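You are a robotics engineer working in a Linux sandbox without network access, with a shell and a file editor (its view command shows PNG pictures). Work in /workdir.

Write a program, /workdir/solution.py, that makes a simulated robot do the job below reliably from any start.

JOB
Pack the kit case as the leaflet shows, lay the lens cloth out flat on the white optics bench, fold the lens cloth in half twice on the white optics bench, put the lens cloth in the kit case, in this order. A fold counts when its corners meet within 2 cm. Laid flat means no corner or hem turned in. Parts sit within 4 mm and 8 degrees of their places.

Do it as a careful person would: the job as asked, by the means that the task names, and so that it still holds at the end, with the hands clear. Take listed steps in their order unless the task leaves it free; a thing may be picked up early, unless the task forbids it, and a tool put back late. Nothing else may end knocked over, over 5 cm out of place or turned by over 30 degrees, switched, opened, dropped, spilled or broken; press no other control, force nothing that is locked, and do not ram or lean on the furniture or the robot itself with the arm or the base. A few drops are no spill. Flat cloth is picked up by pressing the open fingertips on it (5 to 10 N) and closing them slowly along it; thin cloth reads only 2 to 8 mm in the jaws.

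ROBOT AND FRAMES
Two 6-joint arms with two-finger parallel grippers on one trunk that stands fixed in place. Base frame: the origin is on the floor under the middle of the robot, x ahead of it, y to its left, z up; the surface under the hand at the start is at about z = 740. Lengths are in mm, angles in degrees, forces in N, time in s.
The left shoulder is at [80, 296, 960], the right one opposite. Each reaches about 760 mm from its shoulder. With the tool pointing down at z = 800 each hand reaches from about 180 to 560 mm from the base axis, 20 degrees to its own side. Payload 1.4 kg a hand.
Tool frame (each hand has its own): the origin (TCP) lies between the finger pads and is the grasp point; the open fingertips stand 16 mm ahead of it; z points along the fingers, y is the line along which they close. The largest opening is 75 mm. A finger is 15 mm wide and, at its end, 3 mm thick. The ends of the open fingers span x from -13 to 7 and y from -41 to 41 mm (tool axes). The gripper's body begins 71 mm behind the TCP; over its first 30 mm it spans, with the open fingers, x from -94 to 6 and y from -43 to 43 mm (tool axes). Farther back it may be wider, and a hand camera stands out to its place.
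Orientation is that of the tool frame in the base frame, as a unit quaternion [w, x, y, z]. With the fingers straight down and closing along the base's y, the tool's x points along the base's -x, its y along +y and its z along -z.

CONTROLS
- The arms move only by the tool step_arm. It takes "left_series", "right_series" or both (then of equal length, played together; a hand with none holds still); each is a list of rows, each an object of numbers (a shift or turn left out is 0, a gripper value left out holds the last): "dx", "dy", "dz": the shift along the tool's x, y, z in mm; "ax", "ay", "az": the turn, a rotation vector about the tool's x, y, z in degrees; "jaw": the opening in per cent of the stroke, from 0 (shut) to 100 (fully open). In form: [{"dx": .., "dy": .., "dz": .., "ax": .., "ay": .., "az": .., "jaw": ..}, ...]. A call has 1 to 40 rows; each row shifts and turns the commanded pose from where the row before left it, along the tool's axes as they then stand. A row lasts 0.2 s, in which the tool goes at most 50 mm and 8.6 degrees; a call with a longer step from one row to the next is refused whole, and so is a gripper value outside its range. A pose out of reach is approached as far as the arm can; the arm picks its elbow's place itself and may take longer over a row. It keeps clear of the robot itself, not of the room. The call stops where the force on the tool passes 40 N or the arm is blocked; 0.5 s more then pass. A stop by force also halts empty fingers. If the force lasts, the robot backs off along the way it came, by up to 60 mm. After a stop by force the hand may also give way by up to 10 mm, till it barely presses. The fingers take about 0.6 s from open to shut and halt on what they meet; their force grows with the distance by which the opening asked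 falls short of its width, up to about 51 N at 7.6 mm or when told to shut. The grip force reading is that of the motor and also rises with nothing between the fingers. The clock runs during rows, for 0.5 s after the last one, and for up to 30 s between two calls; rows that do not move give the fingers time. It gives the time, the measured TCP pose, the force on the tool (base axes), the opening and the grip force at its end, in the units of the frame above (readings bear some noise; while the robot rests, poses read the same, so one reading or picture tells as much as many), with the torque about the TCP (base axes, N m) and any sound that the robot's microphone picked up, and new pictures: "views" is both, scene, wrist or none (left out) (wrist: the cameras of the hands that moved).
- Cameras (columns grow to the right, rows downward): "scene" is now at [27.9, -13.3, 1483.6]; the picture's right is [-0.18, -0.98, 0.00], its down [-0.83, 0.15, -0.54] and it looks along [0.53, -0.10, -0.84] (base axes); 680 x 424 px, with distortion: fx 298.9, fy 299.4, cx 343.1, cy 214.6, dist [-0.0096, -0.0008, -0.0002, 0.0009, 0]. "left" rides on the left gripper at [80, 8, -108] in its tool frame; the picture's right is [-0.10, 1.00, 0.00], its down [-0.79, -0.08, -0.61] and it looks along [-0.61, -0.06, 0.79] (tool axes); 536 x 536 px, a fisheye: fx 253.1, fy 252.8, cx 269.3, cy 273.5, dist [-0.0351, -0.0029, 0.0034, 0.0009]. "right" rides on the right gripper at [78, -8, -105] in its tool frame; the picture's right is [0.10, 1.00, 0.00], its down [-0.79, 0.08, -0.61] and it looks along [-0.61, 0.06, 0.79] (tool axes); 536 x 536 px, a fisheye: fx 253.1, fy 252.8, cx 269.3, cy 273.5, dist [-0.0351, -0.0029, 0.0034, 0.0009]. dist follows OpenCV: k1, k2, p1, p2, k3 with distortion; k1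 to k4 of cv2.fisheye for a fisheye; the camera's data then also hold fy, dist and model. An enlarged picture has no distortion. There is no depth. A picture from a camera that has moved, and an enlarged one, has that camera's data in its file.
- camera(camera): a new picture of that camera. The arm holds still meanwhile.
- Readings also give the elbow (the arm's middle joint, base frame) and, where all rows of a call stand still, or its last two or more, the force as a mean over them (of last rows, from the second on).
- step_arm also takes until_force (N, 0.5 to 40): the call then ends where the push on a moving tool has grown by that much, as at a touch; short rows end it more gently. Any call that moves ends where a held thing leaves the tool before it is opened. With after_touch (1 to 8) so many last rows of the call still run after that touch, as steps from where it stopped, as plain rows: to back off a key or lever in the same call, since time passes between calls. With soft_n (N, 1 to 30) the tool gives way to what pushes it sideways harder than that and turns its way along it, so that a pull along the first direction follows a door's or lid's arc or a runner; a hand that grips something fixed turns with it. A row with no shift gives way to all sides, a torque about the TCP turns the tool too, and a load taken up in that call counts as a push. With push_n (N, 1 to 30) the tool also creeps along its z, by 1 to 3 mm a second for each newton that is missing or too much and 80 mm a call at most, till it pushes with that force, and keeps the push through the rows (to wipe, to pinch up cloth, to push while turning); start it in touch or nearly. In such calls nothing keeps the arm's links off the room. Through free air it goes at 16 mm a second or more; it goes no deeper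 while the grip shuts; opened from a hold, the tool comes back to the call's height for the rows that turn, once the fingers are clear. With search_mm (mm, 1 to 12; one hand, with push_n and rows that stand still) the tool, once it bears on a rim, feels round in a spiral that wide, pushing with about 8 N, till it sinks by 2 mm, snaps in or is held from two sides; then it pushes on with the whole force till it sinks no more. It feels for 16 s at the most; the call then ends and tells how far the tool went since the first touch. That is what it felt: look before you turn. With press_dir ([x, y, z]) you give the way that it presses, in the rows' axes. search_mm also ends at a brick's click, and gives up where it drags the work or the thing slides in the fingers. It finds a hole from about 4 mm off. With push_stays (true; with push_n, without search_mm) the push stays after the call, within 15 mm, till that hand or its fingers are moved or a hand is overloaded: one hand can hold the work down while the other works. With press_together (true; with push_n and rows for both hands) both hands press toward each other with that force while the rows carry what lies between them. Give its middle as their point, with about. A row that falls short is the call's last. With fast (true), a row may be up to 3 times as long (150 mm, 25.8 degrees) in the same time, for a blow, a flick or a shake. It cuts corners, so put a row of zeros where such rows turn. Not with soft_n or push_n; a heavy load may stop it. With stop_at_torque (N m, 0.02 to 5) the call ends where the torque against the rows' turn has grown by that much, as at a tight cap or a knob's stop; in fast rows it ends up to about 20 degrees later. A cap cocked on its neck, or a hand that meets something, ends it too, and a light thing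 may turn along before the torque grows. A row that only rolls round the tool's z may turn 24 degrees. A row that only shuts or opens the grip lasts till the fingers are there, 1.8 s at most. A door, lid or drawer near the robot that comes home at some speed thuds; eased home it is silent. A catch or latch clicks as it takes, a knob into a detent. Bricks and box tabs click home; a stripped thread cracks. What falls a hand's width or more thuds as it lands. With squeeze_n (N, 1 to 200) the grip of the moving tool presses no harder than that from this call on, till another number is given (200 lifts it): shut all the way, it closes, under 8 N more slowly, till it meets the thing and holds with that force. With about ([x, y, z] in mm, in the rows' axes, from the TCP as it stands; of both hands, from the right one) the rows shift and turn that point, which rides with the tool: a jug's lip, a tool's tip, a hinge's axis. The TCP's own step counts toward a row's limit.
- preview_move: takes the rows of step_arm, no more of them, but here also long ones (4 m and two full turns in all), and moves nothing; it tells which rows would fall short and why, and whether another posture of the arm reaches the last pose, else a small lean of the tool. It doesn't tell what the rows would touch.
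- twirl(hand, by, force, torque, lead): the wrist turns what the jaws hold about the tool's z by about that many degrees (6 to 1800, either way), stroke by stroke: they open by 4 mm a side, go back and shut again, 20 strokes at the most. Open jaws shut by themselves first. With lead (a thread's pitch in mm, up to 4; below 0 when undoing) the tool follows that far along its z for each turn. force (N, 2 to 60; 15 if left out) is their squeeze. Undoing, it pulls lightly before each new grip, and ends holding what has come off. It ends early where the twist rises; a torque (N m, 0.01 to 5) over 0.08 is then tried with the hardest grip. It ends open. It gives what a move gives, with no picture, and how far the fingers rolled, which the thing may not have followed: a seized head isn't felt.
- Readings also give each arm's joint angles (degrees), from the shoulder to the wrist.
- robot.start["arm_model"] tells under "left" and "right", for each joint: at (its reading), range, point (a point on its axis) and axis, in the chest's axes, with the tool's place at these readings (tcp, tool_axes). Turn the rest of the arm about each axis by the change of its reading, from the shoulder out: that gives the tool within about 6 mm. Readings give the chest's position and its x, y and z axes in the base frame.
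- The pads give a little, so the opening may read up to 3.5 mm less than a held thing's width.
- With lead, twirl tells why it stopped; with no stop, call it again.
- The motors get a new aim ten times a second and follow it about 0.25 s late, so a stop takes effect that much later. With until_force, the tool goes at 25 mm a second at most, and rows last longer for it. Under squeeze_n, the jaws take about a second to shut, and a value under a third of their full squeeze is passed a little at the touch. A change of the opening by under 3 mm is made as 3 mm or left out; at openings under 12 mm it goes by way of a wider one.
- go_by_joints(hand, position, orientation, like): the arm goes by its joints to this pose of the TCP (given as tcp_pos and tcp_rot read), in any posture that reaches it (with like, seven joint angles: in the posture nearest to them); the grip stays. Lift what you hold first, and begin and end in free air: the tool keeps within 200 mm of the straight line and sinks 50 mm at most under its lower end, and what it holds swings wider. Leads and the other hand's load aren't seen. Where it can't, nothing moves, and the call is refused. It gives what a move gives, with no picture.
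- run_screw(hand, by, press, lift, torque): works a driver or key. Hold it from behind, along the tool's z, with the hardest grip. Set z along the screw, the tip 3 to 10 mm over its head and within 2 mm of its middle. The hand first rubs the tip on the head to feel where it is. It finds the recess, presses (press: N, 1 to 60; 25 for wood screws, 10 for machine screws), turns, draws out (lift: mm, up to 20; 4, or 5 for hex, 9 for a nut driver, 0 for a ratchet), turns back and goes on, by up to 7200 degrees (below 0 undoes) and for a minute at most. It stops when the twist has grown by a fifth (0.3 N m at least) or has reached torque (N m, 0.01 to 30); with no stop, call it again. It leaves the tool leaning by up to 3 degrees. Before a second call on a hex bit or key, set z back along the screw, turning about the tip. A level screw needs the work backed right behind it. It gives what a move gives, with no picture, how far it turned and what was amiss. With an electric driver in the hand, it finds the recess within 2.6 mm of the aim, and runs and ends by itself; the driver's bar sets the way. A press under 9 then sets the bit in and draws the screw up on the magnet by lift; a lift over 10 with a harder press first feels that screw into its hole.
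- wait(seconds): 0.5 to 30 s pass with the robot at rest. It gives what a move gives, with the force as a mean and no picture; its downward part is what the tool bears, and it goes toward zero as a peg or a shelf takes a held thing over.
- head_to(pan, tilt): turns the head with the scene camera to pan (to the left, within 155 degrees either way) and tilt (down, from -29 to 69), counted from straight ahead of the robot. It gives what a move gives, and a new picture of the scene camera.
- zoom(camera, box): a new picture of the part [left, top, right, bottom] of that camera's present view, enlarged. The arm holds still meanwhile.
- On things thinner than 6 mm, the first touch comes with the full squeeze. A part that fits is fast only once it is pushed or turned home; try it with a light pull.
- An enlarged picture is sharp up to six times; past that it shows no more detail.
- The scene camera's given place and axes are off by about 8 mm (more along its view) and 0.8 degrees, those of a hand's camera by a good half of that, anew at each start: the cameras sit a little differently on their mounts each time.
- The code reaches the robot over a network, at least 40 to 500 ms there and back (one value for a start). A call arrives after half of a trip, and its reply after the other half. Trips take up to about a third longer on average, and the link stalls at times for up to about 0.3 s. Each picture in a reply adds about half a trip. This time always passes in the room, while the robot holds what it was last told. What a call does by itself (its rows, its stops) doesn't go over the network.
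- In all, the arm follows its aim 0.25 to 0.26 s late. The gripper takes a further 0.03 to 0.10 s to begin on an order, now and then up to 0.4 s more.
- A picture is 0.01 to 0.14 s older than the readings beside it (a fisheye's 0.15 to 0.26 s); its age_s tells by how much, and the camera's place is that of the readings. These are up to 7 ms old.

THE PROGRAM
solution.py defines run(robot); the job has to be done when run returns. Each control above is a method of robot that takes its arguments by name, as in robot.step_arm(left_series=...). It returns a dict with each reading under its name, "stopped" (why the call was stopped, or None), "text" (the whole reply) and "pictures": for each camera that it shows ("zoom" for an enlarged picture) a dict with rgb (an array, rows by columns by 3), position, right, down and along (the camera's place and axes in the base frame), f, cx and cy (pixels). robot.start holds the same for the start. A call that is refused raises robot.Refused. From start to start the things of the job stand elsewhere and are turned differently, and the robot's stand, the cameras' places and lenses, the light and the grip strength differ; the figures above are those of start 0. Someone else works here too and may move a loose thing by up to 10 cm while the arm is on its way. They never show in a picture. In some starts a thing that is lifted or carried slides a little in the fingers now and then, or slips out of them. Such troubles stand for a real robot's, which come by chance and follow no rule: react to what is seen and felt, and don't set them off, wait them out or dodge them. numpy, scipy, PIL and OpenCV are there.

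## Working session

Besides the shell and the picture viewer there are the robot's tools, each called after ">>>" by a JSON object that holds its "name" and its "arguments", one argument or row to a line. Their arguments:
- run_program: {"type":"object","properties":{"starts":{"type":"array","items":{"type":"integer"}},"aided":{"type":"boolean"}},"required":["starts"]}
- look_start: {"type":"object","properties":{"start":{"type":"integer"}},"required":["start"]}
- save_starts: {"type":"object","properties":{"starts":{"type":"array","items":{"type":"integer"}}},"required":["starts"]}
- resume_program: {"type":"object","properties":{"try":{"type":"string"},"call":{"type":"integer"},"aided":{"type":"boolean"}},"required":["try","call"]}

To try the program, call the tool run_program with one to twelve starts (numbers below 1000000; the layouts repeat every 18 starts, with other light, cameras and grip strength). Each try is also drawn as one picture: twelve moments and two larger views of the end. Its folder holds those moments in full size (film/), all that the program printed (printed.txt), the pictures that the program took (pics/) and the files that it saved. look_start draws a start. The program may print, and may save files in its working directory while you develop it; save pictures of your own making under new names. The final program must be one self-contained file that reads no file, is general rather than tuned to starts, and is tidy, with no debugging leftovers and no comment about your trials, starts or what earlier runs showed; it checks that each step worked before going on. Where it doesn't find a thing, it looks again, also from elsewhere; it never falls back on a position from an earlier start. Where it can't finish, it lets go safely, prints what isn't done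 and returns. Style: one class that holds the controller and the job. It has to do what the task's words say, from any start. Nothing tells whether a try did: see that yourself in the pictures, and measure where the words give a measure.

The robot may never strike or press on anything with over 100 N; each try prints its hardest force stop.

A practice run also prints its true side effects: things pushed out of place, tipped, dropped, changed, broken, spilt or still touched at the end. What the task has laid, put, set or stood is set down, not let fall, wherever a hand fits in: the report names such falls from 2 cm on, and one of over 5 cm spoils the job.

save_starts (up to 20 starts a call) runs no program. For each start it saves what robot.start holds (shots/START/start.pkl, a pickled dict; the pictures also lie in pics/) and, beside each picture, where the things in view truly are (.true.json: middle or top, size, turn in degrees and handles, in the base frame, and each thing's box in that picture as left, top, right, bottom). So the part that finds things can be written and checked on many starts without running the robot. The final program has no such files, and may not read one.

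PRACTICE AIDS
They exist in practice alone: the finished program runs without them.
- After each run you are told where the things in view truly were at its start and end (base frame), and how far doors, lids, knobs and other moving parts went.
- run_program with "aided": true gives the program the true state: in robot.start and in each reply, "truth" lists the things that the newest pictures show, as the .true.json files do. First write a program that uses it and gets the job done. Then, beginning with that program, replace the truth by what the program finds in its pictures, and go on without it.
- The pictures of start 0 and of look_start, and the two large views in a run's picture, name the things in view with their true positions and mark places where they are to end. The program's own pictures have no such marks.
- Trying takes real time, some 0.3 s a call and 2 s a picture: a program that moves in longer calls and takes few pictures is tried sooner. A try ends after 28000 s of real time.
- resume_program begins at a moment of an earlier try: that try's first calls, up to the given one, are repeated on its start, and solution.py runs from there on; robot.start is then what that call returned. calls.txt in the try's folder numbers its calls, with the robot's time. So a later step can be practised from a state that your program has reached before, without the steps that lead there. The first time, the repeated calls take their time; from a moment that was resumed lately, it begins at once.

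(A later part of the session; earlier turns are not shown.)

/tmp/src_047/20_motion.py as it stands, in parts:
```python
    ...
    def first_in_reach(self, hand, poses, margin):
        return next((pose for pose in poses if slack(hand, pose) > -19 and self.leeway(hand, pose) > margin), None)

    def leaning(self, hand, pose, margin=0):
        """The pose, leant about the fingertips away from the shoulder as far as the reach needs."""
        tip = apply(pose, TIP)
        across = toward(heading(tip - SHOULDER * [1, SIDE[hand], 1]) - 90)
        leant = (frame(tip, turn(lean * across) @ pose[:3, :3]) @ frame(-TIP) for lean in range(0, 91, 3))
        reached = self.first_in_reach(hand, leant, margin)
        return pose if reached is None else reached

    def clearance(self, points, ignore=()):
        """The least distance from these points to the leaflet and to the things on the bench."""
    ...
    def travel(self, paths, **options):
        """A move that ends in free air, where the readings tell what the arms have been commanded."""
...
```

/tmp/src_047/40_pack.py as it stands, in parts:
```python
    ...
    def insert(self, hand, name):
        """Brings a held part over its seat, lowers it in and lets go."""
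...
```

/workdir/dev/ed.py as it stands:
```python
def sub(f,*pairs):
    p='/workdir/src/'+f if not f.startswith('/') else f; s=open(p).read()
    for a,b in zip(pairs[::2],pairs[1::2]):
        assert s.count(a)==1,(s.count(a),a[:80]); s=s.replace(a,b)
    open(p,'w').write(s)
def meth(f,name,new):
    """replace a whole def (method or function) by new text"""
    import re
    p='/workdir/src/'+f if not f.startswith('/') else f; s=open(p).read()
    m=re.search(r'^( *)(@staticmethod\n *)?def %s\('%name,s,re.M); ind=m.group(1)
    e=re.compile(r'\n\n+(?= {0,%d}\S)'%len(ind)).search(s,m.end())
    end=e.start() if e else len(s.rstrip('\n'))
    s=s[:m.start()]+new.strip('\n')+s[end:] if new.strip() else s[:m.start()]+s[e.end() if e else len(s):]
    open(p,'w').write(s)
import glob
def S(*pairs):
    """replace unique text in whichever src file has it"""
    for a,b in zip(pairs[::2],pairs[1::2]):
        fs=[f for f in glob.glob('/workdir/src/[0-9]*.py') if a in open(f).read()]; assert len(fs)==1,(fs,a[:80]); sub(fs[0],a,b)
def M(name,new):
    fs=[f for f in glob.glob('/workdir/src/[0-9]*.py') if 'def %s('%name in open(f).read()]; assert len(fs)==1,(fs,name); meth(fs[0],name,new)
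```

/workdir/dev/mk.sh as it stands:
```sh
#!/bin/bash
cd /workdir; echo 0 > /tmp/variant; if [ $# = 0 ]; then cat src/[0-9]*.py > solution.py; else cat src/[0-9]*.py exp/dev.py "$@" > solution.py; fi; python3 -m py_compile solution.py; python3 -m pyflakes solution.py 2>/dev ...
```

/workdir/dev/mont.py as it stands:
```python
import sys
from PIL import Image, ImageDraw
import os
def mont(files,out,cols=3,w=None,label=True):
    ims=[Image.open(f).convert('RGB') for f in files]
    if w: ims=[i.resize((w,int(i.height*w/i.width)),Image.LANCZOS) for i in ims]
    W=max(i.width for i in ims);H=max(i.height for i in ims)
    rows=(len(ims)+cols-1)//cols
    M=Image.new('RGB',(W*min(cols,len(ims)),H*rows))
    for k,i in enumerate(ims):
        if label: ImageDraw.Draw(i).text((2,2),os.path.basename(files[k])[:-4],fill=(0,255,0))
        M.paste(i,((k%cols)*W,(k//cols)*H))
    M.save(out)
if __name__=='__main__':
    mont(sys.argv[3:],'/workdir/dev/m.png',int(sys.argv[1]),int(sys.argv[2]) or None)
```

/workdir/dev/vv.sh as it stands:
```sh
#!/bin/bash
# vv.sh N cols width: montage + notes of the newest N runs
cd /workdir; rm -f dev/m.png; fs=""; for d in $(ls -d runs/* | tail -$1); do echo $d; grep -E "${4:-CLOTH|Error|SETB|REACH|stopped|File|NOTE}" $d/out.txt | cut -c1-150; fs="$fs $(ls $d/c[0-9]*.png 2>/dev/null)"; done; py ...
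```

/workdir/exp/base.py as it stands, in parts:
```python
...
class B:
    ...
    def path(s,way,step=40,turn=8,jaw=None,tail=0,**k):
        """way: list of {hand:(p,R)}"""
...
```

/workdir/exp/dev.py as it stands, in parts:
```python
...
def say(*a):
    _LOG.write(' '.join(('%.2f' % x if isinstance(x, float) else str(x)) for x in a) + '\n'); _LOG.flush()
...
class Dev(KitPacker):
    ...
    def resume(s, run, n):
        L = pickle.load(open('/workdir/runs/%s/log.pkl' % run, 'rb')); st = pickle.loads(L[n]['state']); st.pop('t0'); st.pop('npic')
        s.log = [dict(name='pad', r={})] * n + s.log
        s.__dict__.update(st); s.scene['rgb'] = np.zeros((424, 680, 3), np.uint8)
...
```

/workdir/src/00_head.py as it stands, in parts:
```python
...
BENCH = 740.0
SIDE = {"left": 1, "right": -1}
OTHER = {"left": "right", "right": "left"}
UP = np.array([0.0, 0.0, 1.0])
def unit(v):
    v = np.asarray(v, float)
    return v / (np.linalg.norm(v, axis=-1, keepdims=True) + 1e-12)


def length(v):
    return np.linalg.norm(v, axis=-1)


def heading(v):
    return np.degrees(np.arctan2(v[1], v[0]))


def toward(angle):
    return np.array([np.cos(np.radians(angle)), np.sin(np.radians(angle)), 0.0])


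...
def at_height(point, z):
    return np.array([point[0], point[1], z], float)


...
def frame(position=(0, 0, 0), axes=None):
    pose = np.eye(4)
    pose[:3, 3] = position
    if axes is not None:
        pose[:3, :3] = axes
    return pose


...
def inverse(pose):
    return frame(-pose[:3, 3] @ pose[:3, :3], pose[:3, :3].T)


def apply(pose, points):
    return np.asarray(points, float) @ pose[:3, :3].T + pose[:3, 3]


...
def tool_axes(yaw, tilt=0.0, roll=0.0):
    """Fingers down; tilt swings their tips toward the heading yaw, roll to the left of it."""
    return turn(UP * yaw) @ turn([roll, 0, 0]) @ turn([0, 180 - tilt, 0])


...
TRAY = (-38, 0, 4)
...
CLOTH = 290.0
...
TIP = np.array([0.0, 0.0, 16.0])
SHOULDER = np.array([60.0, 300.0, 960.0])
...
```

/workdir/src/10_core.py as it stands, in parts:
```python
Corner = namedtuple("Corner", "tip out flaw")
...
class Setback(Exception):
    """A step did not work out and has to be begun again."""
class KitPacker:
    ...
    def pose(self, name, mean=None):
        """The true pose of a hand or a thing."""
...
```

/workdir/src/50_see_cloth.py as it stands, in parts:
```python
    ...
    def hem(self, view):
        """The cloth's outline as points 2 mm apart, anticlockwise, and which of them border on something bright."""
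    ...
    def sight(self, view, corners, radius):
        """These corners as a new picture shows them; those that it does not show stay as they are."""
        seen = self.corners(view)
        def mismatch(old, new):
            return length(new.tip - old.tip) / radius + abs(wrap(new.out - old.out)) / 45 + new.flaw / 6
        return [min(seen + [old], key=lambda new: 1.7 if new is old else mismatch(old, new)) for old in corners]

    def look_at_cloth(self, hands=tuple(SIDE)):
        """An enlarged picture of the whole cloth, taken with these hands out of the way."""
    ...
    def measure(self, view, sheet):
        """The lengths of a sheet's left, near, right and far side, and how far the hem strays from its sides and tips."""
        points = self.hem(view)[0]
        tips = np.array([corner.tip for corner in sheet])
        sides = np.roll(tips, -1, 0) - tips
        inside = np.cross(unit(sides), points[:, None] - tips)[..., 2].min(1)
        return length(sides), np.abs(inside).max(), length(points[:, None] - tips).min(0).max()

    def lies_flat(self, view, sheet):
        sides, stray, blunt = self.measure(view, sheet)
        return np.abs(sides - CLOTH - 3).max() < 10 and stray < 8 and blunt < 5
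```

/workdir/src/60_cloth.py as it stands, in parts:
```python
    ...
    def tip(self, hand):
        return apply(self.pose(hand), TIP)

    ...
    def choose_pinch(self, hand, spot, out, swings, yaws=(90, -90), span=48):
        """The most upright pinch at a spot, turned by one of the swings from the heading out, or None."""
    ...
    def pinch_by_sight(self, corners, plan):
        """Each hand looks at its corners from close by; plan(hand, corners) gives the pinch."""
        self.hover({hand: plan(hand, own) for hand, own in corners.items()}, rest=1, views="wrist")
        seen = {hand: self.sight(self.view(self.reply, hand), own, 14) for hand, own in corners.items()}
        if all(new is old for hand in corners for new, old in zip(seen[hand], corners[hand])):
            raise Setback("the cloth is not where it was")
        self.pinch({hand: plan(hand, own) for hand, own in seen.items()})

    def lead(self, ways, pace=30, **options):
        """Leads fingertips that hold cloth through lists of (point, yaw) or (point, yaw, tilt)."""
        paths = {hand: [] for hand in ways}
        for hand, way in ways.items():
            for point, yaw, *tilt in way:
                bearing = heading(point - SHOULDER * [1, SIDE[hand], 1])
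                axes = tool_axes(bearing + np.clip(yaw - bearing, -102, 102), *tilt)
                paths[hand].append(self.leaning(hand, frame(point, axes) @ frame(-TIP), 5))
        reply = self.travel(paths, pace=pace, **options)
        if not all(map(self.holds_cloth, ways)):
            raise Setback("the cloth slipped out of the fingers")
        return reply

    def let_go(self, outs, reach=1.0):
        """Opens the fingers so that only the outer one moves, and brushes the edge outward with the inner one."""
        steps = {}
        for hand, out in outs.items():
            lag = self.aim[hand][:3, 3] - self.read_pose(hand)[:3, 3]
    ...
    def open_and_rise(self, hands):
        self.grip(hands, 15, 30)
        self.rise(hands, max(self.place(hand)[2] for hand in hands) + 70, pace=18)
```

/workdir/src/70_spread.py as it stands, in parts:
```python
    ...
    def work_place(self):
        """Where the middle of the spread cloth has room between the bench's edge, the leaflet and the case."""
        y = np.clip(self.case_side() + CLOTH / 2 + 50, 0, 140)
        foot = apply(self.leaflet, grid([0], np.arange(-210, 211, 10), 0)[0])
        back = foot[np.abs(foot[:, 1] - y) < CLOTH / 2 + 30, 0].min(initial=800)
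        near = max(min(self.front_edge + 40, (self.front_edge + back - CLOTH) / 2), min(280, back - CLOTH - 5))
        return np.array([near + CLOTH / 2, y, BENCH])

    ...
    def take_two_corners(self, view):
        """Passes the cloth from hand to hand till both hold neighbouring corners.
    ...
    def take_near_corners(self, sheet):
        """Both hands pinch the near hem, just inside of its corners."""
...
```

View /workdir/dev/m.png

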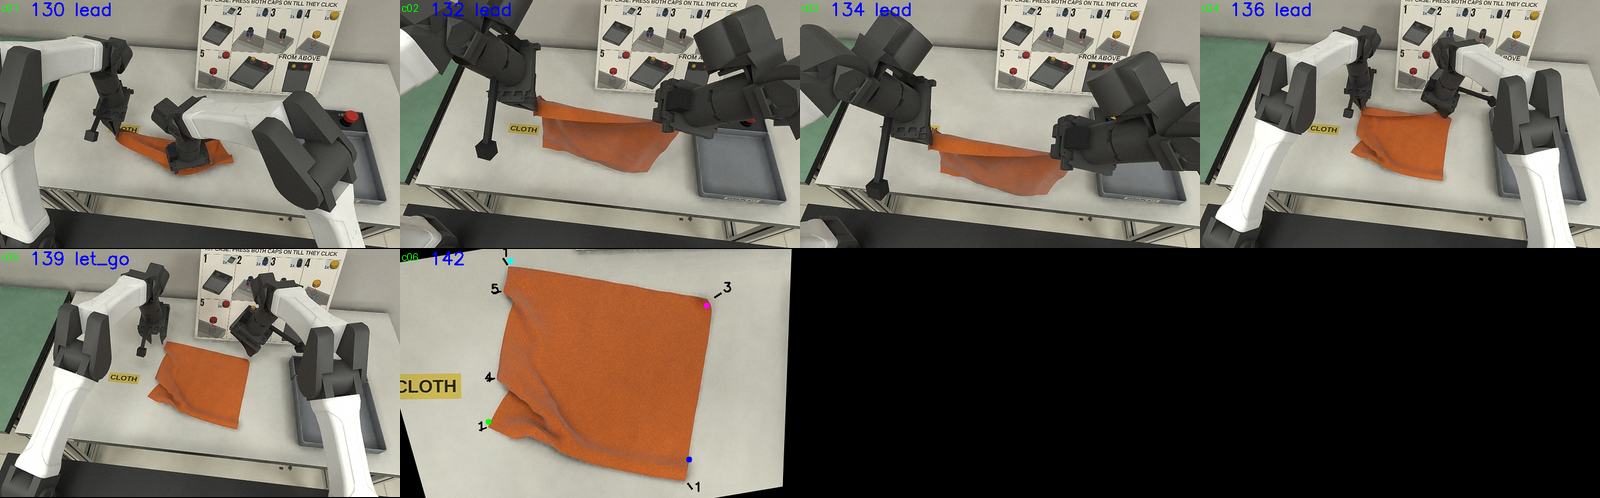

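```bash
cd /workdir && python3 - <<'E'
import sys; sys.path.insert(0,'/workdir/dev')
from ed import *
M('lead','''
    def lead(self, ways, pace=30, **options):
        """Leads fingertips that hold cloth through lists of (point, yaw), tilted or leant as the reach needs."""
        paths = {hand: [] for hand in ways}
        for hand, way in ways.items():
            for point, yaw in way:
                bearing = heading(point - SHOULDER * [1, SIDE[hand], 1])
                yaw = bearing + np.clip(yaw - bearing, -102, 102)
                poses = [frame(point, tool_axes(yaw, tilt)) @ frame(-TIP) for tilt in range(6, 37, 5)]
                tilted = self.first_in_reach(hand, poses, 5)
                far = length(point - SHOULDER * [1, SIDE[hand], 1]) > 450
                paths[hand].append(self.leaning(hand, poses[-far], 5) if tilted is None else tilted)
        reply = self.travel(paths, pace=pace, **options)
        if not all(map(self.holds_cloth, ways)):
            raise Setback("the cloth slipped out of the fingers")
        return reply
'''.replace('poses[-far]','poses[-1 if far else 0]'))
M('lay','''
    def lay(self, rough):
        """Lifts the cloth by the two corners that the hands hold and lays it out, away from the robot.

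        The lower hem must meet the bench at a shallow angle; after rough grasps its height is not well known.
        """
        place = self.work_place()
        far, tips = place[0] + CLOTH / 2, {hand: self.tip(hand) for hand in SIDE}
        inward = {hand: toward(self.yaw(hand)) @ (tips[OTHER[hand]] - tips[hand]) > 0 for hand in SIDE}
        def both(*way):
            return {hand: [(np.array([x, place[1] + side * width / 2, BENCH + z]), -side * yaw * inward[hand])
                           for x, z, width, yaw in way] for hand, side in SIDE.items()}
        width, start = np.clip(length(tips["left"] - tips["right"]), 235, CLOTH), max(far - 345, 245)
        self.lead({hand: [(tips[hand] + 50 * UP, self.yaw(hand))] for hand in SIDE})
        self.lead(both((far - 200, 170, width, 70), (far - 220, 330, width, 80), (start + 30, 320, CLOTH, 90)))
        width = length(self.tip("left") - self.tip("right"))
        self.lead(both((start, 292, width + 18, 90)), pace=15, rest=3)
        landed = (start + 140, 218) if rough else (start + 100, 255)
        self.lead(both((*landed, width + 18, 90), (far - 50, 40, width + 18, 70)), pace=22)
        self.lead(both((far - 18 - 20 * rough, 8, width + 6, 60)), pace=12)
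        room = self.clearance(np.array([self.tip(hand) for hand in SIDE]))
        self.let_go({hand: 35 * side for hand, side in SIDE.items()}, np.clip((room - 6) / 50, 0.45, 1))
''')
M('spread','''
    def spread(self, view, sheet):
        """Lays the cloth out anew, by its near corners if these lie free."""
        near = sheet.near_left.tip - sheet.near_right.tip if sheet else UP
        rough = abs(length(near) - CLOTH + 12) > 25 or abs(heading(near) - 90) > 30
        if rough:
            self.take_two_corners(view)
        else:
            self.take_near_corners(sheet)
        self.lay(rough)
''')
M('lies_flat','''
    def count_folds(self, view, sheet):
        """How often the cloth is neatly folded, to judge by its outline: 0 if it lies flat, None if it is in disorder."""
        if sheet is None:
            return None
        sides, stray, blunt = self.measure(view, sheet)
        whole, half = np.abs(sides - CLOTH - 3) < 10, np.abs(sides - CLOTH / 2) < 13
        if whole.all() and stray < 8 and blunt < 5:
            return 0
        if half[::2].all() and whole[1::2].all() and stray < 12:
            return 1
        return 2 if half.all() and stray < 15 else None
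''')
E
cat > src/80_fold.py <<'E'

    # ------------------------------------------------------------------ folding and stowing the cloth

    def fold_once(self, view, sheet):
        """Both hands bring the near hem, held taut, over onto the far one."""
        self.take_near_corners(sheet)
        y, back = self.work_place()[1], max(265, self.front_edge - 25)
        half = length(self.tip("left") - self.tip("right")) / 2 + 13
        self.lead({hand: [(np.array([x, y + side * half, BENCH + z]), -90 * side) for x, z in ((back + 15, 25), (back, 110))]
                   for hand, side in SIDE.items()}, pace=15, rest=1, views="wrist")
        far = {hand: Corner(np.array([back + 220, y + side * half, BENCH]), 45 * side, 0) for hand, side in SIDE.items()}
        for radius, pace, way in ((80, 20, ((160, 135), (100, 105))), (40, 12, ((60, 55), (32, 20), (17, 9)))):
            far = {hand: self.sight(self.view(self.reply, hand), [far[hand]], radius)[0] for hand in SIDE}
            middle, ahead = (far["left"].tip + far["right"].tip) / 2, heading(far["left"].tip - far["right"].tip) - 90
            self.lead({hand: [(at_height(middle - short * toward(ahead) + side * half * toward(ahead + 90), BENCH + z),
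                               ahead - 90 * side) for short, z in way] for hand, side in SIDE.items()},
                      pace=pace, rest=1, views="wrist")
        self.let_go({hand: ahead for hand in SIDE})

    def take_right_side(self, hand, sheet, depth):
        """Pinches the middle of a folded cloth's right side."""
        def plan(hand, corners):
            near, far = (corner.tip for corner in corners)
            out = heading(far - near) - 90
            return self.choose_pinch(hand, (near + far) / 2 - depth * toward(out), out, (0, 12, -12), (90,), depth + 20)
        self.pinch_by_sight({hand: [sheet.near_right, sheet.far_right]}, plan)

    def fold_again(self, view, sheet):
        """One hand brings the right side over onto the left one."""
        hand = "left" if sheet.near_left.tip[1] + sheet.near_right.tip[1] > 110 else "right"
        self.take_right_side(hand, sheet, 35)
        start, right = self.tip(hand), unit(sheet.near_right.tip - sheet.near_left.tip)
        self.lead({hand: [(start + shift, heading(right) + 90) for shift in (10 * UP, 25 * right + 110 * UP)]}, pace=15)
        ends = [corner._replace(tip=corner.tip + 72 * right) for corner in (sheet.far_left, sheet.near_left)]
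        for way in (((160, 125), (110, 100)), ((72, 58),), ((48, 26), (30, 13))):
            middle, ahead = (ends[0].tip + ends[1].tip) / 2, heading(ends[0].tip - ends[1].tip)
            self.lead({hand: [(at_height(middle + short * toward(ahead - 90) + 4 * toward(ahead), BENCH + z), ahead)
                              for short, z in way]}, pace=16, rest=1, views="wrist")
            ends = self.sight(self.view(self.reply, hand), ends, 40)
        self.let_go({hand: ahead + 90})

    def stow(self, view, sheet):
        """Draws the folded cloth by its spine over the tray's wall; if it hung free, its inner half would fall out."""
        self.take_right_side("right", sheet, 25)
        tray = self.pose("case") @ frame(TRAY)
        ahead, start = heading(tray[:3, 0]), apply(inverse(tray), self.tip("right"))
        way = [start + 12 * UP] + [(0, y, z) for y, z in ((240, 22), (165, 32), (130, 58), (80, 58), (40, 51), (-10, 41), (-55, 18))
                                   if y < start[1] - 10]
        self.lead({"right": [(apply(tray, point), ahead) for point in way]}, pace=18)
        self.open_and_rise(["right"])

    def in_tray(self, view):
        points = apply(inverse(self.pose("case") @ frame(TRAY)), self.hem(view)[0])
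        return np.abs(points[:, :2]).max() < 115

    def put_cloth_away(self):
        """Looks at the cloth after every step, and takes the step that its state calls for."""
        stage = -1
        for _ in range(22):
            try:
                view = self.look_at_cloth()
                sheet = self.sheet(view)
                folds = self.count_folds(view, sheet)
                stage = -1 if folds is None or folds > stage + 1 else folds
                if stage == 2 and self.in_tray(view):
                    return
                (self.spread, self.fold_once, self.fold_again, self.stow)[stage + 1](view, sheet)
            except Setback as setback:
                self.report(setback)
E
cat > exp/e30.py <<'E'
def rep(s,e): say('SETBACK',e); raise e
Dev.report=rep
_c=Dev.count_folds; N=[0]
def cf(s,v,sh):
    r=_c(s,v,sh); say('NOTE folds',r); N[0]+=r is None
    if N[0]>2: raise SystemError('enough')
    return r
Dev.count_folds=cf
def main(k):
    k.resume('048_start2',134)
    k.put_cloth_away()
E
dev/mk.sh exp/e30.py
```

```text
(no output)
```

>>> {"name": "resume_program", "arguments": {
  "try": "048_start2",
  "call": 134,
  "aided": true
}}

```text
start 2: the program ran to its end; ended at 424 s after 44 calls; force stops 0; side effects: none; picture: runs/050_start2/film.png
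truly, at the start (base frame, mm): vision camera middle [576.0, -184.0, 765.0], turned -124.0 degrees; camera lens middle [466.0, -75.0, 765.0], turned 121.0 degrees; dust cap middle [387.0, -229.0, 748.0], turned 40.0 degrees; lens cap middle [566.0, -73.0, 748.0], turned -89.0 degrees; lens cloth middle [431.0, 240.0, 763.0], its own corners [[408.0, 292.0, 741.0], [462.0, 242.0, 741.0], [488.0, 109.0, 741.0], [409.0, 245.0, 786.0]], 20% lying open; white optics bench top [555.0, -80.0, 740.0], turned -90.0 degrees; kit case top [410.0, -405.0, 744.0], turned -90.0 degrees; kit case middle [448.0, -405.0, 757.0], turned -90.0 degrees
truly, at the end (base frame, mm): vision camera middle [556.0, -352.0, 769.0], turned 180.0 degrees; camera lens middle [557.0, -459.0, 769.0], turned 77.0 degrees; dust cap middle [556.0, -352.0, 798.0], turned 26.0 degrees; lens cap middle [557.0, -459.0, 796.0], turned -134.0 degrees; lens cloth middle [444.0, -16.0, 741.0], its own corners [[298.0, -158.0, 746.0], [299.0, 134.0, 741.0], [588.0, 134.0, 741.0], [572.0, -147.0, 757.0]], 98% lying open; white optics bench top [555.0, -80.0, 740.0], turned -90.0 degrees; kit case top [410.0, -405.0, 744.0], turned -90.0 degrees; kit case middle [448.0, -405.0, 757.0], turned -90.0 degrees
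EXC
```

```bash
cd /workdir; dev/vv.sh 1 4 400
```

```text
runs/050_start2
CLOTH 136 open 0.83 sides [289 232 286 223] z [ 1  1  1 18] seen [230 290 263 292] 19.7 6.2 x 337..638
NOTE folds None
NOTE pinch 154 l [418 146 743] yaw -105 tilt 3 op 1.4 r [ 355 -119  743] yaw 75 tilt 3 op 2.6
CLOTH 163 open 0.88 sides [288 285 281 171] z [4 9 3 1] seen [298 301 234 292] 11.3 6.6 x 335..624
NOTE folds None
NOTE pinch 169 l [348  96 742] yaw -79 tilt 3 op 2.0 r [ 399 -176  742] yaw 101 tilt 3 op 2.0
CLOTH 178 open 0.98 sides [292 289 282 274] z [ 6  1  1 17] seen [289 293 289 292] 5.8 8.8 x 304..600
NOTE folds None
  File "solution.py", line 1580, in run
  File "solution.py", line 1657, in main
  File "solution.py", line 1527, in put_cloth_away
  File "solution.py", line 1652, in cf
    if N[0]>2: raise SystemError('enough')
SystemError: enough
```

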